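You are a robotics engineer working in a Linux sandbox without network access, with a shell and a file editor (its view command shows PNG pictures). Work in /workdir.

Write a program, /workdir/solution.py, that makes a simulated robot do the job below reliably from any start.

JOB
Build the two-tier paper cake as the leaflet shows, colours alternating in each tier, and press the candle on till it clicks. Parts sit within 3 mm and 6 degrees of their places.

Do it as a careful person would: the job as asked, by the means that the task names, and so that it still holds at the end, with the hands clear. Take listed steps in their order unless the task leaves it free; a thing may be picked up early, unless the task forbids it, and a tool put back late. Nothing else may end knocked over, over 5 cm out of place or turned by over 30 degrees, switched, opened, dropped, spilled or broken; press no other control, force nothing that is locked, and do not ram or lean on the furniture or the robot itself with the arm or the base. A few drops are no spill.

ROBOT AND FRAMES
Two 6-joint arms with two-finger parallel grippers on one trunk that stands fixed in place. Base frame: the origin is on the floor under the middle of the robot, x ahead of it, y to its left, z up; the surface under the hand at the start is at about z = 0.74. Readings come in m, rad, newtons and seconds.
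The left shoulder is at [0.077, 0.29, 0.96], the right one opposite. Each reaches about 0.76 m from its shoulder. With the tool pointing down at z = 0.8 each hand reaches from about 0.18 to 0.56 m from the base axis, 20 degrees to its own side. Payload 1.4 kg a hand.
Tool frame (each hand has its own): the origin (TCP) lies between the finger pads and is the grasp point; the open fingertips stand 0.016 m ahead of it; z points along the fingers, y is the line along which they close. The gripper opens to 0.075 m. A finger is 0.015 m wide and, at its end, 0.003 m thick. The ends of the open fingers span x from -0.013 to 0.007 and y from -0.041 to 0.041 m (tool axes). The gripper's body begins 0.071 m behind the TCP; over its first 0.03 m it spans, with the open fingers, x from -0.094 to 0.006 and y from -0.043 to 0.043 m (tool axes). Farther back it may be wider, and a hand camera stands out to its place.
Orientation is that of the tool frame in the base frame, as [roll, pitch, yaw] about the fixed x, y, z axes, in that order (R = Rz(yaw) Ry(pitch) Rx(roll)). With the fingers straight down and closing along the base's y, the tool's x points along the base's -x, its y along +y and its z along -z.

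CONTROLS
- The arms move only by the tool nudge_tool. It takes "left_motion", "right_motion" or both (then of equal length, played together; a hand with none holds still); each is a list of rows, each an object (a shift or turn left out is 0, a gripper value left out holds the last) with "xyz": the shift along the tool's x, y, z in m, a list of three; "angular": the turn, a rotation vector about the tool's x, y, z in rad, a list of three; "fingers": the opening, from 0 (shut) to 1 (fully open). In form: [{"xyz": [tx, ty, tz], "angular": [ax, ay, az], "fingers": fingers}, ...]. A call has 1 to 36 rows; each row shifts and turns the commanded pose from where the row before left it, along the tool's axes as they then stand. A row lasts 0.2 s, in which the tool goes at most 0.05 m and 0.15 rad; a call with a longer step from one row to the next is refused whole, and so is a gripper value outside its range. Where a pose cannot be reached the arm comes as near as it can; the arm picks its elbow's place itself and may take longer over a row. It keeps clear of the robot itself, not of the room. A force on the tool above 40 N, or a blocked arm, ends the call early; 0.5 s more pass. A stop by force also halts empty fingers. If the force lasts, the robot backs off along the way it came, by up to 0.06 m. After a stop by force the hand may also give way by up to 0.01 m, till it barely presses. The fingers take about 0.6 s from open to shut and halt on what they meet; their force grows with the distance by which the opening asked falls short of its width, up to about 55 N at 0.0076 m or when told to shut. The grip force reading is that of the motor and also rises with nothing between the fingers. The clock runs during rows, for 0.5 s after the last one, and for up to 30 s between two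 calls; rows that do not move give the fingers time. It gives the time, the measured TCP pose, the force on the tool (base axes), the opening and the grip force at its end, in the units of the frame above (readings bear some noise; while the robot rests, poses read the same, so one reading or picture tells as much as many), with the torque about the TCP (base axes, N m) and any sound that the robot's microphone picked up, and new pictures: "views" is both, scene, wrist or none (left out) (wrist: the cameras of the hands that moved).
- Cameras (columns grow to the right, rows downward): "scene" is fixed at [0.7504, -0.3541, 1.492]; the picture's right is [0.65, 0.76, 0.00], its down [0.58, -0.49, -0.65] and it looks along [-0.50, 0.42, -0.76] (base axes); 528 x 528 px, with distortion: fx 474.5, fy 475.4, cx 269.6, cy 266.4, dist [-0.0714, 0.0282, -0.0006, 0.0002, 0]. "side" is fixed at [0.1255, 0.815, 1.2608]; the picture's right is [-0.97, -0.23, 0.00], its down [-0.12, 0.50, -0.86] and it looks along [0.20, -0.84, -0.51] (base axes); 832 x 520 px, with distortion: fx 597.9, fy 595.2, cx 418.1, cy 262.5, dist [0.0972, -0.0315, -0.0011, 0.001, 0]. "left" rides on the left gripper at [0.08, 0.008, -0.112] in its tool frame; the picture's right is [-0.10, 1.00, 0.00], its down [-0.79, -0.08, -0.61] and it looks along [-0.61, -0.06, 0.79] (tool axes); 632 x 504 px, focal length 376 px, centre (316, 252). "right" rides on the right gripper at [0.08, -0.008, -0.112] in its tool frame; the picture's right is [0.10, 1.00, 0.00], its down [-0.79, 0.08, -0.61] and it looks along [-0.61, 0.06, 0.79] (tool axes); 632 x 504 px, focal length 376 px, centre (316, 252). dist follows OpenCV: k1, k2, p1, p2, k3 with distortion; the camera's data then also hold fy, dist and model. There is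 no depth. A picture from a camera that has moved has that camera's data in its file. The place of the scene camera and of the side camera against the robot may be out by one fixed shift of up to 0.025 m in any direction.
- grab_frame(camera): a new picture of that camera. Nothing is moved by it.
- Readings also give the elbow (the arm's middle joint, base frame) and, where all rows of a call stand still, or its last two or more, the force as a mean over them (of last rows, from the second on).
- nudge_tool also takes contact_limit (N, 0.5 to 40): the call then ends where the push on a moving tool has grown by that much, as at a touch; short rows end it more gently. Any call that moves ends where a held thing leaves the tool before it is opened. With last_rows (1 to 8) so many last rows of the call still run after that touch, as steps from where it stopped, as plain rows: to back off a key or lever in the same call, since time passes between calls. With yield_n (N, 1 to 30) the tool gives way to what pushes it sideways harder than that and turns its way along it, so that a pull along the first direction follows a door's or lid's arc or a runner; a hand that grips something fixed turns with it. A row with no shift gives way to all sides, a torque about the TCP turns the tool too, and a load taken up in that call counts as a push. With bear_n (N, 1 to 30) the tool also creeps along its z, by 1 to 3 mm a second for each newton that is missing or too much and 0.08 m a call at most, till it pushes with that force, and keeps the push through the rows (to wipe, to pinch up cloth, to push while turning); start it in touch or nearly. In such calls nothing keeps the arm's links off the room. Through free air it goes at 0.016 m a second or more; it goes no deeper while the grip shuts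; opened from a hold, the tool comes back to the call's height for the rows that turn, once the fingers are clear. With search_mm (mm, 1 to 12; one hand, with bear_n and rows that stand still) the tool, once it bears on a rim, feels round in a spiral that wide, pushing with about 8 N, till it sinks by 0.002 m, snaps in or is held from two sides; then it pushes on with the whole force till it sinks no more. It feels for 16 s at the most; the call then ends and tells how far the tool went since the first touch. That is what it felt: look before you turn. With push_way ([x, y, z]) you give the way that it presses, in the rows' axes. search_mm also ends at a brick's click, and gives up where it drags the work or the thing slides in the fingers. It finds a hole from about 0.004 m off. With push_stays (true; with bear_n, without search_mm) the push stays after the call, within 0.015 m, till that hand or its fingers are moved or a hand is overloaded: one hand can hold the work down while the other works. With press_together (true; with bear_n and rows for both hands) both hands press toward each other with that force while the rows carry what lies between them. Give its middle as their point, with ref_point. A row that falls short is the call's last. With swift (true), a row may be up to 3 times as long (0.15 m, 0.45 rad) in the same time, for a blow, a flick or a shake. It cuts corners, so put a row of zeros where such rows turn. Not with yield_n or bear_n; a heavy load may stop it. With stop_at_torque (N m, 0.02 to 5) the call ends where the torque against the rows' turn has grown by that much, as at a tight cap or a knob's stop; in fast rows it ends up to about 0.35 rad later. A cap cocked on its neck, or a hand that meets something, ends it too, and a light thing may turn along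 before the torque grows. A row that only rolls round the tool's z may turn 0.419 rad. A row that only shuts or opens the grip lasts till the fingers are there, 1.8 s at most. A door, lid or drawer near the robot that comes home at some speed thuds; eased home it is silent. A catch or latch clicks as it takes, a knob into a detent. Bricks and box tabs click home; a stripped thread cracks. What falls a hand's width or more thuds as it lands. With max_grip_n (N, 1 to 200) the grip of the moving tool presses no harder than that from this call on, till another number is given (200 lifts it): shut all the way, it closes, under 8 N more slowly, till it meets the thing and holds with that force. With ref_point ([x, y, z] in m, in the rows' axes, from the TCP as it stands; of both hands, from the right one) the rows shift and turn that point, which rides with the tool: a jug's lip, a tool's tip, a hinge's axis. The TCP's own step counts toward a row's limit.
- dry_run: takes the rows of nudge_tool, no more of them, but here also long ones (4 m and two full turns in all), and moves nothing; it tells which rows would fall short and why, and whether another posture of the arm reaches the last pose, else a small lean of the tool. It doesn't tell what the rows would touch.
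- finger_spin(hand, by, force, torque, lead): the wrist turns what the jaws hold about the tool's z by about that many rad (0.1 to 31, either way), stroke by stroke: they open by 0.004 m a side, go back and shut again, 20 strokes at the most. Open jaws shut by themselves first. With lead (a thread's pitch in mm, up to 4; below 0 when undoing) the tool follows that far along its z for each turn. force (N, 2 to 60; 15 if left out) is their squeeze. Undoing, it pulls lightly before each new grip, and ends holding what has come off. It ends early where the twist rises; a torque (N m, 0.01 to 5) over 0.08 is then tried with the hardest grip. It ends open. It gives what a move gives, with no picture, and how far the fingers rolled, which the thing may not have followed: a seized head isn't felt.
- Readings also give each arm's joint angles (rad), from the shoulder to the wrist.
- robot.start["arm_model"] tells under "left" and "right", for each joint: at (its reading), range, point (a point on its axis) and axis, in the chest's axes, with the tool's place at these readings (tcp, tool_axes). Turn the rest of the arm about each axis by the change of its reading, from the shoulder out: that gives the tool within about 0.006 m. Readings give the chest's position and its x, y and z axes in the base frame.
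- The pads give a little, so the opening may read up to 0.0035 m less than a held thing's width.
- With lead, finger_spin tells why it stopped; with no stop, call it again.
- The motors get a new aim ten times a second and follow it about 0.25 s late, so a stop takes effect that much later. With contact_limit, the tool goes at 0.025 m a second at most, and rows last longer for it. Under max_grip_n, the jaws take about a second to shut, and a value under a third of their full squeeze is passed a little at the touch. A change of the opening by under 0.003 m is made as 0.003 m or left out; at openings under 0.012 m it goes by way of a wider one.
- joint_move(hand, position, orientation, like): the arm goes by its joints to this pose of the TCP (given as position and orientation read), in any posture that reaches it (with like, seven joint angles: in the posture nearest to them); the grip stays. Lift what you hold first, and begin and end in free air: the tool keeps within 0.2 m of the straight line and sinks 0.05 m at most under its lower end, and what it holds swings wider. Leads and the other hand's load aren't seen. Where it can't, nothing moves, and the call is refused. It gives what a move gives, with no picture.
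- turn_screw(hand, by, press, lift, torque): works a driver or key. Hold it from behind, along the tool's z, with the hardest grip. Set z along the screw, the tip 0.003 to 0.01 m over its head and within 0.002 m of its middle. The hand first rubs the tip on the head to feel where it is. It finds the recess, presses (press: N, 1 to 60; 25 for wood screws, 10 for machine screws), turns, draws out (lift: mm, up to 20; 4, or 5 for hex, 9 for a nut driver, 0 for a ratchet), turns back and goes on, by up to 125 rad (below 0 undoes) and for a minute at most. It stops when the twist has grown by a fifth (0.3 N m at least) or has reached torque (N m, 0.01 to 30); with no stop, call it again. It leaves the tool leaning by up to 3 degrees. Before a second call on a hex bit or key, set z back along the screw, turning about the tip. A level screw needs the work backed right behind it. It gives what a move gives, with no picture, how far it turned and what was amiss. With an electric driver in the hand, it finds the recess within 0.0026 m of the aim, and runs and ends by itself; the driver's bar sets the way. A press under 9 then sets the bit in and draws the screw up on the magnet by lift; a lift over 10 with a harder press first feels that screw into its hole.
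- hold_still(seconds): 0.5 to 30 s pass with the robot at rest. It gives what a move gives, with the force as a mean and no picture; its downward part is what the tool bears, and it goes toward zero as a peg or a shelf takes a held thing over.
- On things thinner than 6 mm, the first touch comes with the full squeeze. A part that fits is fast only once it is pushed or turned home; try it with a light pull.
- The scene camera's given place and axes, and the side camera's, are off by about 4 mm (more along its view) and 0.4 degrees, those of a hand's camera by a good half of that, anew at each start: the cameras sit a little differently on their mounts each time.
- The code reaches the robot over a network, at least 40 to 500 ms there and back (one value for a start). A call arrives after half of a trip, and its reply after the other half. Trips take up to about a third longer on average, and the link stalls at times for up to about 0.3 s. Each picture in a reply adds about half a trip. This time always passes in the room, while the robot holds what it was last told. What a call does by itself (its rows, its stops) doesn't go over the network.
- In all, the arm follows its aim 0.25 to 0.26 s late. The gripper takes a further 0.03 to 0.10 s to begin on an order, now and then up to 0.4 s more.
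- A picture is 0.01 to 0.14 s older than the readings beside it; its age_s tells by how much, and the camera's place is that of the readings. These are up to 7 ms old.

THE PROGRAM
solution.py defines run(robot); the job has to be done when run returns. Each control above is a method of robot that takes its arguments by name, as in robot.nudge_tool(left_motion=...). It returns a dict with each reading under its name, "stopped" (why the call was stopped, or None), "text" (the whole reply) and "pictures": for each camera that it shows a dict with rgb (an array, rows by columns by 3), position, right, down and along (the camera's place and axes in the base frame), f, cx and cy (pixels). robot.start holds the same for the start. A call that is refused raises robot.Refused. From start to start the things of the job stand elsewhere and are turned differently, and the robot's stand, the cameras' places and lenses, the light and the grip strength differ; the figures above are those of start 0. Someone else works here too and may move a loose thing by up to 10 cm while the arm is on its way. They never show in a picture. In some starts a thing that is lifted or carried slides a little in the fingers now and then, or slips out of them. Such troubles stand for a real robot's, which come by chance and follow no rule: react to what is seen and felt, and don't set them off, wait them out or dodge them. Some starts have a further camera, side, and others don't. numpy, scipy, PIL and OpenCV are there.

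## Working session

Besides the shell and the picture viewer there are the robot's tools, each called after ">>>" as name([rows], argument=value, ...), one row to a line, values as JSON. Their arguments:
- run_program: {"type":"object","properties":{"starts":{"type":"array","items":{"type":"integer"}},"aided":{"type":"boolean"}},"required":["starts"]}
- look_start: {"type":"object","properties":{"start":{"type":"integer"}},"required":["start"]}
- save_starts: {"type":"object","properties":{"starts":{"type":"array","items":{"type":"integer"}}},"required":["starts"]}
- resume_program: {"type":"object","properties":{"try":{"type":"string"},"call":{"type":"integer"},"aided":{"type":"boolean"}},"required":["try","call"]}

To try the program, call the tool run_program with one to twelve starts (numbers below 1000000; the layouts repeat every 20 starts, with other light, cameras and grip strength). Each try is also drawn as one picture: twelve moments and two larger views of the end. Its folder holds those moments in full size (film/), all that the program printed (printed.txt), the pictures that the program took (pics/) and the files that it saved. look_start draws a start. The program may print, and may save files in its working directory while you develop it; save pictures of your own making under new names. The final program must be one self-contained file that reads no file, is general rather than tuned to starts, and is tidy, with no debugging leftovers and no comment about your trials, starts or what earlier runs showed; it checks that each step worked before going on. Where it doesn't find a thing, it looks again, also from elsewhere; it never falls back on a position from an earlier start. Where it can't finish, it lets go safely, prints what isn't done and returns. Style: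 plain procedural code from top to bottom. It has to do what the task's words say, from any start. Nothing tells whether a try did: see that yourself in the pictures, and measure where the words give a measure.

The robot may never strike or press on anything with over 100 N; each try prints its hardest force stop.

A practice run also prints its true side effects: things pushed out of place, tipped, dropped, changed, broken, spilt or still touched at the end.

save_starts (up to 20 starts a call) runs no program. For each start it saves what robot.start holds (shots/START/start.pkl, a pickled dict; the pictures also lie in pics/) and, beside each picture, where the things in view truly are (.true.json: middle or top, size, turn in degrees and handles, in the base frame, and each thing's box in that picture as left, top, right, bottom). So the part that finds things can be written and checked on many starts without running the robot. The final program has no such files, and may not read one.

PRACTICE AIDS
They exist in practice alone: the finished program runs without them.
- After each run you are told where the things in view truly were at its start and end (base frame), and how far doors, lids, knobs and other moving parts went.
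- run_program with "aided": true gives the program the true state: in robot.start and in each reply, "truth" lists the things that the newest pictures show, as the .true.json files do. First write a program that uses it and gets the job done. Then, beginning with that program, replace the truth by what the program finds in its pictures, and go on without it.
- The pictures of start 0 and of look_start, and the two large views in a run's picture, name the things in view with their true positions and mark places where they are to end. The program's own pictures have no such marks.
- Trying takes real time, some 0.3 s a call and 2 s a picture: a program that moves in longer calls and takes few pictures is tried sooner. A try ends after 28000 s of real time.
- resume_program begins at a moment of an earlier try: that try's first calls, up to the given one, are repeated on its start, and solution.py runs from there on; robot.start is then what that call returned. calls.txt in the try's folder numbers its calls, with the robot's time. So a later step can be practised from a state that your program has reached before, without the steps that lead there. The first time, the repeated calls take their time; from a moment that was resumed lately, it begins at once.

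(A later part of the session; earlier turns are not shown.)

```bash
cd /workdir; wc -l src/p*.py; df -h . | tail -1; cat src/p7*.py
```

```text
    81 src/p1_geometry.py
   184 src/p2_models.py
   123 src/p3_arms.py
   731 src/p4_vision.py
   231 src/p5_motion.py
   261 src/p6_plan.py
   689 src/p7_job.py
  2300 total
/dev/vda        252G   59G   23G  73% /
# ---------------------------------------------------------------- the cake

SEATS = {"pink": (0, 90, 180, 270), "brown": (45, 135, 225, 315), "board": (0,),
         "yellow": (30, 150, 270), "white": (90, 210, 330), "candle": (0,)}
DOWEL_TOP = 117.5
NEAT = 0.6


def only(kind):
    return state["parts"][KIT.index(kind)]


def seated(kinds=SEATS):
    return [part for part in state["parts"] if part["kind"] in kinds and part["seat"] is not None]


def cake():
    return [only("drum")] + seated()


def base_of(kind):
    return only("drum" if kind in LARGE + ("board",) else "board")


def phase_of(tier, seat=None):
    """How a tier is turned, going by the wedges beside a seat or else by all of its wedges."""
    mates = [part for part in seated(tier) if part["seat"] != seat]
    beside = [part for part in mates if seat is not None and abs(wrapped((part["seat"] - seat) * DEGREE)) < 1.1]
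    if not mates:
        return state["phase"] if tier == LARGE else phase_of(LARGE)
    spans = [carried(part["pose"], 1.2 * MODELS[part["kind"]]["middle"]) - base_of(tier[0])["pose"][:3, 3]
             for part in beside or mates]
    angles = [np.arctan2(span[1], span[0]) - part["seat"] * DEGREE for span, part in zip(spans, beside or mates)]
    return np.angle(np.exp(1j * np.array(angles)).sum())


def seat_pose(kind, seat, whole_tier=False):
    """Where a part belongs."""
    base = base_of(kind)
    model = MODELS[base["kind"]]
    if MODELS[kind]["round"]:
        height = carried(base["pose"], model["hub"] * UP)[2]
        return frame(np.r_[carried(only("drum")["pose"], DOWEL_TOP * UP)[:2], height])
    tier, outward = (LARGE, 0.9) if kind in LARGE else (SMALL, -0.2)
    angle = phase_of(tier, None if whole_tier else seat) + seat * DEGREE
    return frame(carried(base["pose"], model["floor"] * UP), angle * UP) @ frame((outward, 0, 0))


def offset_of(part, goal):
    """How far a part's middle lies from where goal has it, in the axes of goal, and how far it is turned."""
    shift = carried(inv(goal), middle_of(part)) - MODELS[part["kind"]]["middle"]
    return shift, turn_between(part["kind"], goal, pose_of(part))


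def shake_cake(shift):
    """Allow that a touch has shifted the drum with all that is on it, and turned the board."""
    loosen_level(cake(), shift, shift / 100)
    if seated(SMALL):
        loosen_level(seated(("board",) + SMALL), 0.1 * shift, shift / 25)


def shake_tier(kind):
    """Allow that a wedge of this kind has pushed the others of its tier."""
    shake_cake(0.5)
    for mate in seated(LARGE if kind in LARGE else SMALL):
        loosen_level([mate], 0.6, 0.01)


def floor_height(kind):
    """How high a part of this kind stands when it is on the cake."""
    drum, board = MODELS["drum"], MODELS["board"]
    above_board = board["floor"] if kind in SMALL else board["hub"] if kind == "candle" else 0
    return TRAY_HEIGHT + (drum["floor"] if kind in LARGE else drum["hub"] + above_board)


def attach(hand, part, pose):
    """Note that the fingers have closed on a part that had this pose in the tool frame."""
    model = MODELS[part["kind"]]
    part.update(hand=hand, seat=None, looks=None)
    put(part, shifted(pose, (0, -carried(pose, model["grip"] + 6 * UP)[1], 0)))
    loosen([part], pads_of(part), (0.5, 0.25, 0.5, 0.008, 0.008, 0.02))


def detach(part, height):
    """Note that a part has been let go, to stand level at this height."""
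    pose, middle = pose_of(part), MODELS[part["kind"]]["middle"]
    part.update(hand=None, fell=False)
    put(part, frame(np.r_[carried(pose, middle)[:2], height + middle[2]], heading(pose) * UP) @ frame(-middle))
    loosen_level([part], 1.0, 0.03, *((3, 0.08) if "stub" in MODELS[part["kind"]] else ()))
    if part["kind"] in ("board", "candle") and part["seat"] is not None:
        tie_to_dowel(part)


def lose(part):
    """Note that a part has dropped, and may lie any way up."""
    part.update(seat=None, doubt=True, fell=True)
    state["falls"][part["kind"]] = {"place": middle_of(part), "share": 0.18}


def tie_to_dowel(part):
    """A part that is threaded on the dowel shares the drum's axis."""
    drum = only("drum")
    put(part, frame(np.r_[drum["pose"][:2, 3], floor_height(part["kind"])]))
    link = np.eye(SIZE)
    link[part["columns"], drum["columns"]] = adjoint(inv(centre_of(part)) @ centre_of(drum))
    state["spread"] = link @ state["spread"] @ link.T
    loosen_level([part], 0.25, 0)


# ---------------------------------------------------------------- finding

MIDDLE = [(410, 80), (540, 80), (260, 80)]
SURVEY = [(330, 270), (470, 270), (330, -150), (470, -150), (220, -120), (220, 300), (600, -120), (600, 270),
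          (280, 450), (450, 450), (280, -310), (450, -310)]
VIEWS_OF_FALLEN = [(0.9, 0.5), (0, -0.4), (-0.9, 0.5), (0, 0.1)]
VIEWS_OF_CAKE = [(0.4, -0.1), (-0.4, 0.35), (0.8, 0.35), (-0.8, 0.1)]


def look_at(place, distance=350.0, hand=None, twist=0.0, best_lean=-0.1):
    """Look down on a place of the table, with the nearer hand if none is named."""
    hand = hand or nearer_hand(place)
    arm, target, stands = state[hand], np.r_[place[:2], TRAY_HEIGHT], []
    out, points, cylinders = target - arm["points"][0], gripper_points(FULL_GAP), obstacles(hand)
    for lean in np.arange(-0.5, 0.8, 0.1):
        tool = tool_pose(NONE, 0.6 * np.arctan2(out[1], out[0]) + twist, lean)
        tool = shifted(tool, target - carried(tool, arm["mount"][:3, 3] + distance * np.array([-0.34, 0, 0.94])))
        too_near = max(250 - tool[0, 3], 0)
        tool[0, 3] += too_near
        while clearance(carried(tool, points), cylinders) < 10:
            tool[2, 3] += 10
        joints = joints_for(arm, tool)[0]
        clear = distance > 320 or toward_leaflet(carried(tool, points)) < 10
        if clear and joints[2] > LEAST_ELBOW and joint_room(arm, joints) > 0.06:
            stands.append((abs(lean - best_lean) + too_near / 100, tool))
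    if not stands:
        return None
    use(hand)
    travel(hand, min(stands, key=lambda stand: stand[0])[1], None if held_by(hand) else FULL_GAP)
    return look(hand)


def sight_drum(hand, count):
    """Look with a hand until it has seen the drum from so many sides. False if it doesn't find it."""
    drum = only("drum")
    for place, twist in zip(MIDDLE + SURVEY, 8 * [0.4, -0.4]):
        look_at(place if drum["doubt"] else middle_of(drum), 330, hand, twist)
        count -= (drum["match"] or 0) > GOOD_MATCH
        if not count:
            return True
    return False


def link_arms():
    """Show the drum to both hands: it has no look-alike, so it ties their views together.

    The first hand then looks again. If the drum has been moved in between, the tie is false and is made anew.
    """
    for _ in range(4):
        if not (sight_drum("right", 2) and sight_drum("left", 2)):
            return False
        before = middle_of(only("drum"))
        if sight_drum("right", 1) and norm(middle_of(only("drum")) - before) < 5:
            state["linked"] = True
            return True
        clear_filter()
    return False


def recentre():
    """Pictures fix only how things lie to one another: shift all so that the hands are, on average, as read."""
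    shift = np.zeros(3)
    for arm in (state[hand] for hand in HANDS):
        joints = model_joints(arm, tool_pose((380, arm["points"][0, 1] / 2, 800)))[0]
        shift[:2] += (chain(arm, joints)[0] - true_tool(arm, joints)[0])[:2, 3] / 2
    for hand in HANDS:
        state[hand]["errors"][STAND][:3] += shift
    for part in known_parts():
        part["pose"] = shifted(part["pose"], shift)
    state["tray"] += shift[:2]


def look_round(part, place, bar):
    """See a place from several sides, and try whether a lost part lies there in any attitude."""
    views = []
    for twist, lean in VIEWS_OF_FALLEN:
        view = look_at(place, 270, twist=twist, best_lean=lean)
        if not part["doubt"]:
            return
        views += [view] * (view is not None)
    if len(views) > 1:
        pose, score = best_attitude(views, part["kind"], place)
        if score > bar:
            put(part, pose)
            loosen([part], centre_of(part), (2, 2, 2, 0.04, 0.04, 0.04))
            part.update(doubt=False, fell=True)


def search(parts):
    """Look from one place after another until all of these parts are found, or one that has fallen."""
    known = [part for part in parts if part["pose"] is not None]
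    for distance, twist, bar in ((350, 0, GOOD_MATCH), (290, 0.5, GOOD_MATCH), (320, -0.5, FAIR_MATCH)):
        for part in known:
            if part["doubt"] and not any(other["fell"] and not other["doubt"] for other in parts):
                look_at(middle_of(part), distance, twist=twist)
                if part["doubt"] and (part["fell"] or twist) and part["kind"] in state["falls"]:
                    look_round(part, state["falls"][part["kind"]]["place"], bar)
                if part["doubt"] and twist and part["kind"] != "drum":
                    look_round(part, middle_of(part), bar)
        for place in MIDDLE[:1] + SURVEY + MIDDLE:
            if not any(part["doubt"] for part in parts) or any(part["fell"] and not part["doubt"] for part in parts):
                return
            look_at(place, distance, twist=twist)


# ---------------------------------------------------------------- handling

def let_go(hand, height):
    """Open the fingers, rise, and see where the part stands."""
    part = held_by(hand)
    detach(part, height)
    set_fingers(hand, gap_now(hand) + 14)
    lift(hand, 65 if part["kind"] == "candle" else 45)
    look(hand)


def clear_of_slab(part, pose):
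    """The pose, drawn out from under the robot's slab."""
    nearest = carried(pose, MODELS[part["kind"]]["edges"][:, :3])[:, 0].min()
    return shifted(pose, (max(SLAB[0] + 17 - nearest, 0), 0, 0))


def stays_put(way):
    """Look again whether the part is still where the carry was planned for."""
    look(way["hand"])
    shift, turn = offset_of(way["part"], way["source"])
    return not way["part"]["doubt"] and norm(shift) < 12 and turn < 0.25


def close_on(way):
    """Close the fingers on a part's grip and give its pose in the tool frame. None if it has moved or is missed."""
    hand, part, grasp = way["hand"], way["part"], way["grasp"]
    model = MODELS[part["kind"]]
    just_above = (model["bulk"][:, 2].max() - model["grip"][2] + 6) * UP
    if lies(part):
        just_above = -model["size"] * (part["pose"] @ grasp)[:3, 2]
    use(hand)
    travel(hand, hover_of(part["pose"] @ grasp, max(50, just_above[2] + 15)), width_of(part) + OPEN_BY)
    loosen_level([part], 1.5, 0.03, *((5, 0.08) if askew(part) else ()))
    if not stays_put(way) or part["match"] is None:
        return None
    glide(hand, shifted(part["pose"] @ grasp, just_above), 6)
    if not stays_put(way):
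        return None
    settle(hand, shifted(part["pose"] @ grasp, just_above), NONE, 2.5, 5)
    glide(hand, part["pose"] @ grasp, 6)
    if not stays_put(way) or (tool_now(hand) - part["pose"] @ grasp)[2, 3] > 9:
        return None
    settle(hand, part["pose"] @ grasp, NONE, 1.2, 1.3)
    pose = inv(tool_now(hand)) @ part["pose"]
    if norm((pose @ grasp)[:3, 3]) > 4.5:
        return None
    set_fingers(hand, 0, max_grip_n=10)
    if abs(gap_now(hand) - width_of(part)) > 3.5:
        loosen_level([part], 4, 0.1)
        return None
    return pose


def pick_up(way):
    """Grip a part and lift it. False if that did not work."""
    hand, part, pose = way["hand"], way["part"], close_on(way)
    if pose is None:
        return False
    attach(hand, part, pose)
    look_holding(hand)
    place = pose_of(part)
    drawn = clear_of_slab(part, place)
    if norm(drawn - place) > 1:
        bring(hand, shifted(place, 9 * UP), 3)
        bring(hand, shifted(drawn, 11 * UP), 4)
    bring(hand, shifted(drawn, 20 * UP), 6)
    return True


def back_off(way):
    """Let go and rise with no part set in place, and count it against that grasp."""
    hand, part = way["hand"], way["part"]
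    if part["hand"]:
        detach(part, TRAY_HEIGHT)
        lose(part)
    elif lies(part):
        lose(part)
    set_fingers(hand, width_of(part) + OPEN_BY)
    lift(hand, 50)
    look(hand)
    part["failed"].append({"hand": hand, "spin": way["spin"]})


def tool_for(part, pose):
    """The tool's pose that gives the held part this pose, and the point of the tool at the part's foot.

    A part that has swung in the fingers may put that out of reach; it is then tipped about its foot.
    """
    arm, tool = state[part["hand"]], pose @ inv(part["pose"])
    foot = carried(part["pose"], MODELS[part["kind"]]["middle"] * (1, 1, 0))
    pivot = frame(carried(tool, foot))
    axis = np.cross(pivot[:3, 3] - arm["points"][0], UP)
    for _ in range(20):
        if joints_for(arm, tool)[0][2] < LEAST_ELBOW - 0.03:
            tool = pivot @ frame(NONE, 0.5 * DEGREE * axis / norm(axis)) @ inv(pivot) @ tool
    return tool, foot


def bring(hand, pose, step=8.0, free=True):
    glide(hand, tool_for(held_by(hand), pose)[0], step, free=free)


def hold_at(hand, pose, level, upward):
    return settle(hand, *tool_for(held_by(hand), pose), level, upward)


def set_down(hand, rest):
    """Stand the held part at a free place."""
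    rest = clear_of_slab(held_by(hand), rest)
    travel(hand, tool_for(held_by(hand), shifted(rest, 60 * UP))[0])
    look_holding(hand)
    bring(hand, shifted(rest, 10 * UP))
    look(hand)
    bring(hand, shifted(rest, -UP), 3, False)
    let_go(hand, TRAY_HEIGHT + MODELS[held_by(hand)["kind"]].get("stub", 0))


def set_upright(way):
    """Stand a lying wedge on an edge of its bottom, and draw the fingers off so that it tips onto that."""
    hand, part, pose = way["hand"], way["part"], close_on(way)
    if pose is None:
        back_off(way)
        return
    part.update(hand=hand, pose=pose)
    lift(hand, 50)
    travel(hand, shifted(way["goal"] @ inv(pose), 50 * UP))
    look(hand)
    glide(hand, way["goal"] @ inv(pose), 4, free=False)
    detach(part, TRAY_HEIGHT)
    lose(part)
    set_fingers(hand, gap_now(hand) + OPEN_BY)
    glide(hand, drawn_off(tool_now(hand)), 4, free=False)
    lift(hand, 60)


def cake_stays(hand, tool):
    """Take the tool to a pose over the cake. False if the cake is not where it was."""
    use(hand)
    travel(hand, tool)
    before = middle_of(only("drum"))
    shake_cake(1.0)
    (look_holding if held_by(hand) else look)(hand)
    return not only("drum")["doubt"] and norm(middle_of(only("drum")) - before) < 15


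def has_swung(way):
    """Whether the held part has turned so far between the pads that it has to be gripped anew."""
    return norm(rotation_vector(way["part"]["pose"] @ way["grasp"])) > 0.33


def outer_rise(part, goal):
    """How far the outer end of a wedge is above where goal has it."""
    return carried(inv(goal) @ pose_of(part), MODELS[part["kind"]]["middle"] * (2, 1, 0))[2]


def seat_wedge(way):
    """Lower a wedge beside its seat, slide it in toward the hub over the rim, and set it down."""
    hand, part, kind = way["hand"], way["part"], way["part"]["kind"]
    model, base = MODELS[kind], MODELS[base_of(kind)["kind"]]
    over_rim = base["rim"] - base["floor"] + 5

    def goal(outward, upward):
        return seat_pose(kind, way["seat"]) @ frame((outward, 0, upward))

    if not cake_stays(hand, tool_for(part, goal(model["aside"], model["rise"]))[0]):
        return False
    for inward, slack in ((0.8, 2.2), (1.4, 2.2), (2.2, 3), (3.2, 3)):
        bring(hand, goal(model["aside"], model["height"] + 6), 6, False)
        look_holding(hand)
        if has_swung(way):
            break
        hold_at(hand, goal(model["aside"], model["height"] + 6), 1.5, 3)
        bring(hand, goal(model["aside"] - 2, over_rim + 9), 6)
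        if offset_of(part, goal(0, over_rim + 9))[0][2] > 5.5:
            continue
        bring(hand, goal(-inward, over_rim), 2.5, False)
        shake_cake(0.5)
        look(hand)
        hold_at(hand, goal(-inward, over_rim), 0.8, 2)
        bring(hand, goal(-inward, -1.5), 3, False)
        shake_tier(kind)
        look(hand)
        if outer_rise(part, goal(0, 0)) < slack:
            if norm(offset_of(part, goal(0, 0))[0][:2]) > 0.9:
                hold_at(hand, goal(0, 0), 0.5, 2)
                shake_cake(1.0)
            part["seat"] = way["seat"]
            let_go(hand, floor_height(kind))
            return True
    lift(hand, 50)
    return False


def trim(way):
    """Take a seated wedge by its rose and slide it to its place."""
    hand, part, pose = way["hand"], way["part"], close_on(way)
    if pose is None:
        back_off(way)
        return
    attach(hand, part, pose)
    look_holding(hand)
    hold_at(hand, seat_pose(part["kind"], way["seat"], True), 0.4, 2)
    shake_tier(part["kind"])
    part["seat"] = way["seat"]
    let_go(hand, floor_height(part["kind"]))


def over_dowel(way, height, aside=NONE):
    """The pose of a round part at a height over the dowel's tip."""
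    tip = carried(only("drum")["pose"], DOWEL_TOP * UP)
    return frame(tip + height * UP + aside, heading(way["goal"]) * UP)


def thread(way):
    """Bring the hole of the held part over the dowel and lower it until the dowel is in. False if it stays out."""
    hand, part = way["hand"], way["part"]
    if not cake_stays(hand, tool_for(part, over_dowel(way, MODELS[part["kind"]]["hover"]))[0]):
        return False
    for aside in np.vstack([NONE, NONE, 1.5 * spokes(4), 2.8 * spokes(7)]):
        bring(hand, over_dowel(way, 3, aside), 4)
        for _ in range(3):
            look_holding(hand)
            if norm((inv(over_dowel(way, 3, aside)) @ pose_of(part))[:2, 3]) < 0.5:
                break
            hold_at(hand, over_dowel(way, 3, aside), 0.4, 1.5)
        bring(hand, over_dowel(way, -9, aside), 2, False)
        shake_cake(0.3)
        look_holding(hand)
        if has_swung(way):
            break
        if offset_of(part, over_dowel(way, 0))[0][2] < -2.5:
            return True
    lift(hand, 25)
    return False


def shows_on_cake(part):
    """Whether a threaded part is seen where it belongs, from one side or another."""
    for twist, lean in VIEWS_OF_CAKE:
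        if (part["match"] or 0) > FAIR_MATCH:
            break
        shake_cake(1.0)
        look_at(middle_of(only("drum")), 290, twist=twist, best_lean=lean)
    return (part["match"] or 0) > FAIR_MATCH


def seat_board(way):
    """Thread the board on the dowel, let it down onto the lower tier, and see from above that it lies there."""
    hand, part = way["hand"], way["part"]
    if not thread(way):
        return False
    for depth, slack in ((1, 3), (6, 3), (14, 5)):
        bring(hand, over_dowel(way, MODELS["drum"]["hub"] - DOWEL_TOP - depth), 4, False)
        shake_cake(1.0)
        look_holding(hand)
        if pose_of(part)[2, 3] < floor_height("board") + slack:
            part["seat"] = 0
            let_go(hand, floor_height("board"))
            if not shows_on_cake(part):
                lose(part)
            return True
    bring(hand, over_dowel(way, 20), 4, False)
    return False


def seat_candle(way):
    """Set the candle on the dowel and press harder step by step until it clicks."""
    hand, part, state["clicked"] = way["hand"], way["part"], False
    if not thread(way):
        return False
    set_fingers(hand, 0, max_grip_n=200)
    tool, foot = tool_for(part, over_dowel(way, floor_height("candle") - TRAY_HEIGHT - DOWEL_TOP))
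    for force in range(4, 40, 4):
        if state["clicked"] or not press(hand, tool, foot, [force - 2] + 4 * [force]):
            break
    press(hand, tool, foot, np.linspace(force, 0, 6))
    look_holding(hand)
    if not state["clicked"] and pose_of(part)[2, 3] > floor_height("candle") + 1.5:
        bring(hand, over_dowel(way, 20), 4, False)
        return False
    part["seat"] = 0
    let_go(hand, floor_height("candle"))
    return True


def carry(way):
    """Do one planned carry; a part that finds no seat goes back to where it came from."""
    hand, part, state["way"] = way["hand"], way["part"], way
    try:
        if part["seat"] is not None:
            trim(way)
        elif lies(part):
            set_upright(way)
        elif not pick_up(way):
            back_off(way)
        elif way["seat"] is None:
            set_down(hand, way["goal"])
        elif not {"board": seat_board, "candle": seat_candle}.get(part["kind"], seat_wedge)(way):
            set_down(hand, rest_for(way))
    except InterruptedError as slip:
        print(slip)
        back_off(way)


def twist_of_tiers():
    """How far the upper tier has to turn to stand to the lower one as in the leaflet."""
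    return wrapped(phase_of(LARGE) - phase_of(SMALL))


def turn_board(higher):
    """Take the board by the top of its tube, above the wedges, and turn the upper tier right."""
    board = only("board")
    way = way_in_place(board, higher)
    if way is None:
        return
    if close_on(way) is not None:
        turn = board["pose"] @ frame(NONE, twist_of_tiers() * UP) @ inv(board["pose"])
        glide(way["hand"], turn @ tool_now(way["hand"]), free=False)
        for part in seated(SMALL):
            part["pose"] = turn @ part["pose"]
    shake_cake(1.5)
    back_off(way)


def misfit(part):
    """How badly a part sits on the cake: 1 is the limit, and under NEAT it is left alone."""
    shift, turn = offset_of(part, seat_pose(part["kind"], part["seat"], True))
    return max(norm(shift) / 2.8, turn / (5.5 * DEGREE)) + part["doubt"]


def on_cake(part):
    return norm((middle_of(part) - middle_of(only("drum")))[:2]) < MODELS["drum"]["size"]


def worst_of(tier, limit):
    """Look over a tier, from several sides if need be. Give the wedge that sits worst, if that is beyond limit."""
    for twist, lean in VIEWS_OF_CAKE:
        for part in seated(tier):
            loosen_level([part], 0.7, 0.015)
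        look_at(middle_of(only("drum")), 290, twist=twist, best_lean=lean)
        search([only("drum")])
        worst = max(seated(tier), key=misfit)
        if misfit(worst) < limit or only("drum")["doubt"]:
            return None
        if twist < 0 and not worst["doubt"]:
            break
    return worst


def inspect(tier, limit):
    """Slide the wedges of a tier right. One that stays amiss gives up its seat, to be set anew."""
    for _ in range(5):
        part = worst_of(tier, limit)
        if part is None or part["fixes"] >= (4 if misfit(part) > 1 else 2):
            return
        part["fixes"] += 1
        way = None if part["doubt"] or part["fixes"] > 2 else way_in_place(part)
        if way:
            carry(way)
        elif part["doubt"]:
            lose(part)
        elif misfit(part) > 1:
            part["seat"] = None
        if part["seat"] is None:
            return


def next_kind():
    return next((kind for kind in SEATS if len(seated([kind])) < len(SEATS[kind])), None)


def next_way(parts, seats):
    """Plan for a fallen part first. One that lies waits until the others have made room, unless it is on the cake."""
    urgent = [part for part in parts if on_cake(part) or part["fell"] and not lies(part)]
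    for group in (urgent, parts):
        standing = [part for part in group if not lies(part)]
        way = plan(standing, seats) if standing else None
        for part in group:
            way = way or (way_upright(part) if lies(part) else None)
        if way:
            return way
    return way_aside(parts[0])


def take_bearings():
    """Find the parts, and choose how the cake is to be turned. Give the reason if that fails."""
    for hand in HANDS:
        study(hand, state["robot"].start["pictures"][hand])
    for hand in HANDS:
        anchor(hand)
        park(hand)
    if not link_arms():
        return "the drum was not found"
    recentre()
    search(state["parts"])
    headings = [heading(part["pose"]) for part in known_parts() if part["kind"] in LARGE]
    state["phase"] = np.angle(np.exp(4j * np.array(headings)).sum()) / 4
    return None


def build():
    """Seat the parts in the leaflet's order. Give the reason if that can't go on."""
    most = tries = turns = 0
    while next_kind():
        kind, tries = next_kind(), 1 if len(seated()) > most else tries + 1
        most = max(most, len(seated()))
        if tries > 10:
            return f"the {kind} part could not be set in its place"
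        if kind == "candle" and abs(twist_of_tiers()) > 2.5 * DEGREE and turns < 3:
            turn_board(7 + 3 * turns)
            inspect(SMALL, NEAT)
            turns += 1
            continue
        parts = [part for part in state["parts"] if part["kind"] == kind and part["seat"] is None]
        seats = [seat for seat in SEATS[kind] if seat not in [part["seat"] for part in seated([kind])]]
        recentre()
        search([only("drum")])
        search(parts)
        parts = [part for part in parts if not part["doubt"]]
        if not parts or only("drum")["doubt"]:
            return f"the {'drum' if parts else kind + ' part'} was not found"
        way = next_way(parts, seats)
        if way is None:
            for part in parts:
                part.update(doubt=True, failed=[])
            continue
        # The board will hide the cake from the camera, so the empty hand first takes its bearings from there.
        if kind == "board" and way["seat"] is not None:
            if not cake_stays(way["hand"], over_dowel(way, MODELS[kind]["hover"]) @ way["grasp"]):
                continue
        carry(way)
        tier = SMALL if seated(["board"]) else LARGE
        if next_kind() != kind and kind != "board":
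            inspect(tier, NEAT)
        elif any(misfit(part) > 1 for part in seated(tier)):
            inspect(tier, 1)
    return None


def withdraw():
    """Set down what the working hand may still hold, and take it out of the way."""
    hand = state["working"]
    if hand:
        anchor(hand)
        if held_by(hand):
            set_down(hand, rest_for(state["way"]))
        set_fingers(hand, gap_now(hand) + OPEN_BY)
        park(hand)


def report(trouble):
    missing = [part["kind"] for part in state["parts"][1:] if part["seat"] is None]
    crooked = [part["kind"] for part in seated() if misfit(part) > 1 and not part["doubt"]]
    if trouble:
        print(f"Not done, as {trouble}. Not on the cake: {', '.join(missing) or 'nothing'}.")
    elif crooked:
        print(f"The cake is built, but these parts may not sit right: {', '.join(crooked)}.")
    else:
        print("The cake is built and the candle is on.")


def run(robot):
    state.update(robot=robot, reply=robot.start, working=None, linked=False, clicked=False, falls={})
    state.update({hand: load_arm(robot.start, hand) for hand in HANDS})
    clear_filter()
    try:
        trouble = take_bearings() or build()
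    except Exception as error:
        trouble = f"a step failed: {error}"
    try:
        withdraw()
    except (robot.Refused, InterruptedError) as error:
        print(f"The hand could not be taken clear: {error}")
    report(trouble)
```

```bash
cd /workdir; sed -n 1,420p src/p4*.py
```

```text
# ---------------------------------------------------------------- the filter

SIZE = 2 * ARM_SIZE + 6 * len(KIT)
FIT_SLACK = np.diag(np.r_[[0.15] * 3, [0.003] * 3] ** 2)
GOOD_MATCH, FAIR_MATCH = 0.58, 0.5


def clear_filter():
    """Begin with nothing seen: no part is known, and each hand lies within about 10 mm of where it is read."""
    state.update(spread=np.zeros((SIZE, SIZE)), parts=[], tray=np.zeros((0, 2), np.float32))
    for hand in HANDS:
        arm = state[hand]
        arm.update(errors=np.zeros(ARM_SIZE), last_look=joints_now(hand))
        pose, twists = true_tool(arm, arm["last_look"])
        rows = (inv(adjoint(pose)) @ twists)[:3]
        state["spread"][arm["columns"], arm["columns"]] = np.linalg.solve(
            np.eye(ARM_SIZE) + np.diag(ERROR_SPREAD ** 2) @ rows.T @ rows / 10 ** 2, np.diag(ERROR_SPREAD ** 2))
    for index, kind in enumerate(KIT):
        first = 2 * ARM_SIZE + 6 * index
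        state["parts"].append({"kind": kind, "pose": None, "hand": None, "doubt": True, "fell": False, "match": None,
                               "shown": 0, "seat": None, "fixes": 0, "failed": [],
                               "columns": slice(first, first + 6)})


def known_parts():
    return [part for part in state["parts"] if part["pose"] is not None]


def pose_of(part):
    return tool_now(part["hand"]) @ part["pose"] if part["hand"] else part["pose"]


def middle_of(part):
    return carried(pose_of(part), MODELS[part["kind"]]["middle"])


def centre_of(part):
    return part["pose"] @ frame(MODELS[part["kind"]]["middle"])


def turn_between(kind, a, b):
    return tilt(inv(a) @ b) if MODELS[kind]["round"] else norm(rotation_vector(inv(a) @ b))


def lies(part):
    """Whether a wedge is nearer to lying on its side than to standing."""
    return not MODELS[part["kind"]]["round"] and tilt(pose_of(part)) > 1.05


def loosen(parts, pivot, spreads):
    """Allow that parts have moved as one, by about these shifts along and turns about the axes of pivot."""
    link = np.zeros((SIZE, 6))
    for part in parts:
        link[part["columns"]] = adjoint(inv(centre_of(part)) @ pivot) * spreads
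        link[part["columns"]][5] *= not MODELS[part["kind"]]["round"]
    state["spread"] += link @ link.T


def loosen_level(parts, shift, turn, upward=0.0, tip=0.0):
    loosen(parts, centre_of(parts[0]), (shift, shift, upward, tip, tip, turn))


def put(part, pose):
    """Set the pose of a part afresh."""
    part["pose"] = pose
    state["spread"][part["columns"]] = state["spread"][:, part["columns"]] = 0
    loosen_level([part], 0.1, 0.002, 0.15, 0.002)


def pads_of(part):
    """A frame between the pads, with y along their line of closing and z along the held part's upright."""
    up = part["pose"][:3, 2]
    return frame((0.5, 0, 9), (0, np.arctan2(up[0], up[2]), 0))


def forget_play(hand):
    """What the arm model misses holds only near the posture in which it was seen."""
    arm, joints = state[hand], joints_now(hand)
    keep = 0.95 * np.exp(-norm(joints - arm["last_look"]) / 0.7)
    columns = np.arange(SIZE)[arm["columns"]][PLAY]
    arm["last_look"] = joints
    arm["errors"][PLAY] *= keep
    state["spread"][columns] *= keep
    state["spread"][:, columns] *= keep
    state["spread"][columns, columns] += (1 - keep ** 2) * ERROR_SPREAD[PLAY] ** 2


def snapshot():
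    return (state["spread"].copy(), [state[hand]["errors"].copy() for hand in HANDS],
            [part["pose"] for part in state["parts"]])


def restore(saved):
    state["spread"] = saved[0].copy()
    for hand, errors in zip(HANDS, saved[1]):
        state[hand]["errors"] = errors.copy()
    for part, pose in zip(state["parts"], saved[2]):
        part["pose"] = pose


def advance(step):
    for hand in HANDS:
        state[hand]["errors"] += step[state[hand]["columns"]]
    for part in known_parts():
        middle = MODELS[part["kind"]]["middle"]
        shift, turn = step[part["columns"]].reshape(2, 3)
        part["pose"] = part["pose"] @ frame(middle + shift, turn) @ frame(-middle)


def filter_step(terms, taken):
    """The step that best meets the terms, after the step already taken, and the new spread."""
    weight, pull = np.zeros((SIZE, SIZE)), np.zeros(SIZE)
    for link, rows, misses, weights in terms:
        local = (rows.T * weights) @ rows
        slack = link.T @ inv(np.eye(6) + local @ FIT_SLACK)
        weight += slack @ local @ link
        pull += slack @ ((rows.T * weights) @ misses)
    spread = np.linalg.solve(np.eye(SIZE) + state["spread"] @ weight, state["spread"])
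    spread = (spread + spread.T) / 2
    return spread @ (pull + weight @ taken) - taken, spread


# ---------------------------------------------------------------- seeing

def tray_tint(arm, tint):
    """The tray's tint in a hand's camera: the least red of the tints that fill much of its first pictures."""
    if len(arm["tints"]) < 30000:
        samples = tint[::8, ::8].reshape(-1, 3)
        arm["tints"] = np.vstack([arm["tints"], samples[samples[:, 2] > np.percentile(samples[:, 2], 80) - 1.2]])
    samples = arm["tints"]
    counts = cv2.GaussianBlur(np.histogram2d(samples[:, 0], samples[:, 1], 100, 2 * [(-1, 1)])[0], (0, 0), 1.5)
    peaks = np.argwhere((counts == cv2.dilate(counts, np.ones((5, 5)))) & (counts > 0.1 * counts.max()))
    return np.median(samples[(abs(samples[:, :2] - (peaks[0] / 50 - 0.99)) < 0.1).all(1)], 0)


def make_view(hand, picture):
    arm, rgb = state[hand], picture["rgb"].astype(np.float32)
    logs = np.log(cv2.GaussianBlur(rgb, (0, 0), 0.8) + 4)
    tint = np.dstack([logs[..., 0] - logs[..., 1], logs[..., 2] - logs[..., 1], logs[..., 1]])
    view = {"hand": hand, "tint": tint - tray_tint(arm, tint), "maps": {},
            "lab": 1.4 * cv2.GaussianBlur(cv2.cvtColor(np.sqrt(rgb / 255), cv2.COLOR_RGB2Lab), (0, 0), 0.8),
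            "f": picture["f"], "centre": np.array([picture["cx"], picture["cy"]]) - 0.5,
            "size": np.array(rgb.shape[1::-1]), "joints": joints_now(hand), "gap": gap_now(hand)}
    aim(view)
    return view


def solids_of(part):
    return [(pose_of(part), solid) for solid in MODELS[part["kind"]]["solids"]]


def aim(view):
    """Bring the camera of a view, and all that can hide things in it, up to the filter."""
    arm = state[view["hand"]]
    view["tool"], view["twists"] = true_tool(arm, view["joints"])
    view["camera"] = view["tool"] @ arm["mount"] @ frame(*arm["errors"][MOUNT].reshape(2, 3))
    view["near"] = [(view["tool"], solid + (0, 0, 0, 2.5)) for solid in gripper_solids(view["gap"])]
    view["far"] = [(np.eye(4), np.array([(1, 0, 0, SLAB[0]), (0, 0, 1, SLAB[1]), (0, 0, -1, -805)]))]
    for part in known_parts():
        if part["seat"] is not None or not part["doubt"]:
            view["near" if part["hand"] else "far"] += solids_of(part)


def project(view, points):
    local = (points - view["camera"][:3, 3]) @ view["camera"][:3, :3]
    return local[..., :2] / np.maximum(local[..., 2:], 1) * view["f"] + view["centre"]


def passage(points, eye, pose, planes):
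    """The shares of the way from points to the eye at which it enters and leaves a solid."""
    normals = planes[:, :3] @ pose[:3, :3].T
    start = (points - pose[:3, 3]) @ normals.T - planes[:, 3]
    change = normals @ (eye - pose[:3, 3]) - planes[:, 3] - start + 1e-9
    return np.where(change < 0, -start / change, 0).max(1), np.where(change > 0, -start / change, 1).min(1)


def in_sight(view, points, solids):
    """The indices of the points that lie in the picture with no solid before them."""
    eye, pixels = view["camera"][:3, 3], project(view, points)
    seen = np.flatnonzero(((pixels > 4) & (pixels < view["size"] - 5)).all(1))
    points = points + 2 * (eye - points) / norm(eye - points, axis=1)[:, None]
    for solid in solids:
        enter, leave = passage(points[seen], eye, *solid)
        seen = seen[enter >= leave]
    return seen


def far_points(view, step):
    """A point far out on the ray of every so many pixels."""
    pixels = np.dstack(np.meshgrid(*(np.arange(step // 2, size, step) for size in view["size"])))
    return carried(view["camera"], 600 * np.dstack([(pixels - view["centre"]) / view["f"], np.ones(pixels.shape[:2])]))


def likeness(tint, colours):
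    table = COLOUR_TABLE[colours]
    return np.exp(-0.5 * np.square((tint - table[..., :3]) / table[..., 3:]).sum(-1))


def colour_map(view, colour):
    if colour not in view["maps"]:
        view["maps"][colour] = np.sqrt(likeness(view["tint"], int(colour)))
    return view["maps"][colour]


def link_of(view, part):
    """How the filter's state moves a part against the camera, in the axes of the part."""
    columns, link = state[view["hand"]]["columns"], np.zeros((6, SIZE))
    link[:, columns][:, MOUNT] = -adjoint(view["camera"])
    if not part["hand"]:
        link[:, columns] -= view["twists"]
    centre = pose_of(part) @ frame(MODELS[part["kind"]]["middle"])
    link = inv(adjoint(centre)) @ link
    if "columns" in part:
        link[:, part["columns"]] = np.eye(6)
    return link, centre


def pixel_rows(view, centre, points, normals):
    """How far points move along normals in the picture as their part moves."""
    local = (points - view["camera"][:3, 3]) @ view["camera"][:3, :3]
    slope = np.c_[normals, -(normals * local[:, :2]).sum(1) / local[:, 2]] * view["f"] / local[:, 2:]
    slope = slope @ view["camera"][:3, :3].T @ centre[:3, :3]
    return np.c_[slope, np.cross(carried(inv(centre), points), slope)]


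def outline(view, part):
    """The visible outline of a part: points, pixels, outward normals in the picture and colours."""
    model, pose, eye = MODELS[part["kind"]], pose_of(part), view["camera"][:3, 3]
    edges = [model["edges"]]
    for x, radius, low, high, count, colour in model["posts"]:
        ray = (carried(inv(pose), eye) - (x, 0, 0)) * (1, 1, 0)
        for side in (-1, 1):
            out = rotation(side * np.arccos(min(radius / norm(ray), 1)) * UP) @ ray / norm(ray)
            edges.append(line(radius * out + (x, 0, low), radius * out + (x, 0, high), count, -out, NONE, colour))
    edges = np.vstack(edges)
    points = carried(pose, edges[:, :3])
    along, inward, facing = (edges[:, i:i + 3] @ pose[:3, :3].T for i in (3, 6, 9))
    rays = (eye - points) / norm(eye - points, axis=1)[:, None]
    keep = (abs((along * rays).sum(1)) < 0.95) & (~facing.any(1) | ((facing * rays).sum(1) > 0.15))
    keep = np.flatnonzero(keep)
    if "columns" in part:
        keep = keep[in_sight(view, points[keep], view["near"] + view["far"] + int(part["doubt"]) * solids_of(part))]
    else:
        keep = keep[in_sight(view, points[keep], [])]
    points, along, inward = points[keep], along[keep], inward[keep]
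    pixels = project(view, points)
    normals = (project(view, points + 0.1 * along) - pixels)[:, ::-1] * (1, -1)
    normals /= norm(normals, axis=1)[:, None]
    normals[((project(view, points + 0.01 * inward) - pixels) * normals).sum(1) > 0] *= -1
    if "columns" in part and lies(part):
        edges[:, 12] = COLOUR["paint"]
    return points, pixels, normals, edges[keep, 12].astype(int)


def edges_near(view, pixels, normals, colours, reach):
    """Steps in the picture along each normal: their offsets, and how well each fits the colour."""
    steps, along = np.arange(-reach - 2, reach + 3), normals[:, ::-1] * (1, -1)
    lab = tint = 0
    for aside in (-1.5, 0, 1.5):
        xy = ((pixels + aside * along)[:, None] + steps[:, None] * normals[:, None]).astype(np.float32)
        lab = lab + cv2.remap(view["lab"], xy, None, cv2.INTER_LINEAR, borderMode=cv2.BORDER_REPLICATE) / 3
        tint = tint + cv2.remap(view["tint"], xy, None, cv2.INTER_LINEAR, borderMode=cv2.BORDER_REPLICATE) / 3
    slope = norm(lab[:, 2:] - lab[:, :-2], axis=2)
    before, here, after = slope[:, :-2], slope[:, 1:-1], slope[:, 2:]
    peak = (here > before) & (here >= after)
    offsets = steps[2:-2] + peak * 0.5 * (before - after) / np.minimum(before - 2 * here + after, -1e-6)
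    inside = np.sqrt(likeness(tint[:, :-4], colours[:, None])) * np.where(colours == COLOUR["any"], 0.5, 1)[:, None]
    return offsets, peak * here ** 2 / (here ** 2 + 16) * (0.05 + 0.95 * inside)


def fit_outlines(view, parts):
    """Fit the filter to the edges in the view, and note in each part how well it matches."""
    taken, spread = np.zeros(SIZE), state["spread"]
    for shrinks in ((1, 0.7), (0.5, 0.35), (0.2, 0)):
        samples = []
        for part in parts:
            points, pixels, normals, colours = outline(view, part)
            part["match"], part["shown"] = None, np.count_nonzero(colours)
            if part["shown"] >= 14:
                link, centre = link_of(view, part)
                rows = pixel_rows(view, centre, points, normals)
                blur = np.clip(np.sqrt(((rows @ link @ state["spread"]) * (rows @ link)).sum(1)), 2, 7)
                reach = int(3 + 2.2 * shrinks[0] * blur.max())
                samples.append((part, link, rows, colours, blur, *edges_near(view, pixels, normals, colours, reach)))
        step = np.zeros(SIZE)
        for shrink in np.repeat(shrinks, 2):
            terms = []
            for part, link, rows, colours, blur, offsets, strengths in samples:
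                width = np.maximum(shrink * blur, 1)
                odds = strengths * np.exp(-0.5 * ((offsets - (rows @ (link @ step))[:, None]) / width[:, None]) ** 2)
                total = odds.sum(1)
                found = total / (total + 0.15)
                part["match"] = found[colours > 0].mean()
                terms.append((link, rows, (odds * offsets).sum(1) / (total + 1e-9), found / width ** 2))
            step, spread = filter_step(terms, taken)
        advance(step)
        taken += step
        aim(view)
    state["spread"] = spread


def open_pixels(view):
    """Where the picture is not covered by the hand or what it holds."""
    if "open" not in view:
        points = far_points(view, 4)
        mask = np.zeros(points.shape[:2], np.float32)
        mask.flat[in_sight(view, points.reshape(-1, 3), view["near"])] = 1
        view["open"] = cv2.resize(mask, tuple(view["size"]), interpolation=cv2.INTER_NEAREST)
    return view["open"]


def colour_scores(view, faces, places, turn):
    """How well the face samples show their colours when turned and set at each of the places."""
    pixels = project(view, places[:, None] + faces[:, :3] @ rotation(turn * UP).T)
    pixels = np.clip(np.rint(pixels), 0, view["size"] - 1).astype(int)
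    index = pixels[..., 1] * view["size"][0] + pixels[..., 0]
    shown, scores = open_pixels(view).ravel()[index], np.ones(len(places))
    colours = np.unique(faces[:, 3]).astype(int)
    for colour in colours:
        group = faces[:, 3] == colour
        hits = (colour_map(view, abs(colour)).ravel()[index[:, group]] * shown[:, group]).sum(1)
        count = shown[:, group].sum(1)
        if colour > 0:
            scores *= (hits / np.maximum(count, 0.6 * group.sum())) ** (1 / (colours > 0).sum())
        else:
            scores *= 1 - 0.7 * hits / np.maximum(count, 1)
    return scores


def colour_search(view, faces, pivot, radius, turn, count=1):
    """The best level moves, within a radius and a turn about pivot, of face samples: (score, move)."""
    faces = faces - np.r_[pivot, 0]
    step = np.clip(radius / 4, 2, 6)
    line_of_steps = np.arange(-(radius // step), radius // step + 1) * step
    places = pivot + np.array(np.meshgrid(line_of_steps, line_of_steps, 0)).reshape(3, -1).T
    places = places[(abs(project(view, places) - view["centre"]) < view["size"] / 2 + 60).all(1)]
    turns = np.arange(-(turn // (step / 18)), turn // (step / 18) + 1) * step / 18
    scores = np.array([colour_scores(view, faces, places, angle) for angle in turns])
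    around = np.array(np.meshgrid((-1, 0, 1), (-1, 0, 1), 0)).reshape(3, -1).T
    moves = []
    while len(moves) < count and scores.size and scores.max() > 0.2:
        row, column = np.unravel_index(scores.argmax(), scores.shape)
        place, angle = places[column], turns[row]
        scores[:, norm(places - place, axis=1) < 22] = 0
        for fine in (step / 2, step / 3, step / 5):
            angles = angle + (np.array([-1, 0, 1]) * fine / 18 if turn else np.zeros(1))
            local = np.array([colour_scores(view, faces, place + fine * around, a) for a in angles])
            row, column = np.unravel_index(local.argmax(), local.shape)
            place, angle = place + fine * around[column], angles[row]
        moves.append((local.max(), frame(place, angle * UP) @ frame(-pivot)))
    return moves


def faces_of(kind, pose):
    faces = MODELS[kind]["faces"]
    return np.c_[carried(pose, faces[:, :3]), faces[:, 3]]


def unsure_of(view, part):
    link = link_of(view, part)[0]
    return np.sqrt(((link @ state["spread"]) * link).sum(1))


def mistakable(view, part):
    """Whether the camera's place against a wedge is so unsure that a like one could be taken for it."""
    return not MODELS[part["kind"]]["round"] and unsure_of(view, part)[:2].max() > 12


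def align(view, part):
    """Find a part by its colours where the filter is too unsure to go by edges."""
    (link, centre), unsure = link_of(view, part), unsure_of(view, part)
    faces = faces_of(part["kind"], part["pose"])
    seen = faces[in_sight(view, faces[:, :3], view["near"] + view["far"])]
    if unsure[:2].max() < 1.5 or len(seen) < 0.6 * len(faces):
        return
    turn = 0 if MODELS[part["kind"]]["round"] else 3 * unsure[5] + 0.1
    for score, move in colour_search(view, faces, centre[:3, 3], 3 * unsure[:2].max() + 4, turn):
        if score > 0.45:
            points = seen[:, :3].repeat(2, 0)
            normals = np.tile(np.eye(2), (len(seen), 1))
            misses = ((project(view, carried(move, points)) - project(view, points)) * normals).sum(1)
            rows = pixel_rows(view, centre, points, normals)
            weights = np.full(len(rows), 0.5 / np.square(rows[:, :2]).sum())
            step, state["spread"] = filter_step([(link, rows, misses, weights)], np.zeros(SIZE))
            advance(step)
            aim(view)


def beside_ray(view, point, other):
    """How far another point lies from the ray through a point."""
    eye = view["camera"][:3, 3]
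    return norm(np.cross(point - eye, other - eye)) / norm(point - eye)


def look_alikes(view, kind, pose):
    """The poses in plain sight that show the same colours as this one: a small wedge is nearly equilateral."""
    model, solids = MODELS[kind], view["near"] + view["far"]
    pivot, faces = frame(model["middle"] + (4, 0, 0)), model["faces"][model["faces"][:, 3] > 0, :3]
    poses = [pose @ pivot @ frame(NONE, turn * UP) @ inv(pivot) for turn in ((0, -2.1, 2.1) if kind in SMALL else (0,))]
    return [pose for pose in poses if len(in_sight(view, carried(pose, faces), solids)) > 0.7 * len(faces)]


def place_best(view, part, poses):
    """Put a lost part at the level pose that fits best, if any fits well: very well, if the part has fallen."""
    saved = snapshot()
    best = (0.72 if part["fell"] else 0.6, saved, None)
    for pose in poses:
        put(part, pose)
        loosen_level([part], 3, 0.1, *((6, 0.08) if "stub" in MODELS[part["kind"]] else ()))
        aim(view)
        fit_outlines(view, [part])
        if part["shown"] >= 30 and part["match"] > best[0]:
            best = (part["match"], snapshot(), part["match"])
        restore(saved)
    restore(best[1])
    part.update(match=best[2], doubt=best[2] is None)
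    aim(view)


def grounds(view, kind):
```

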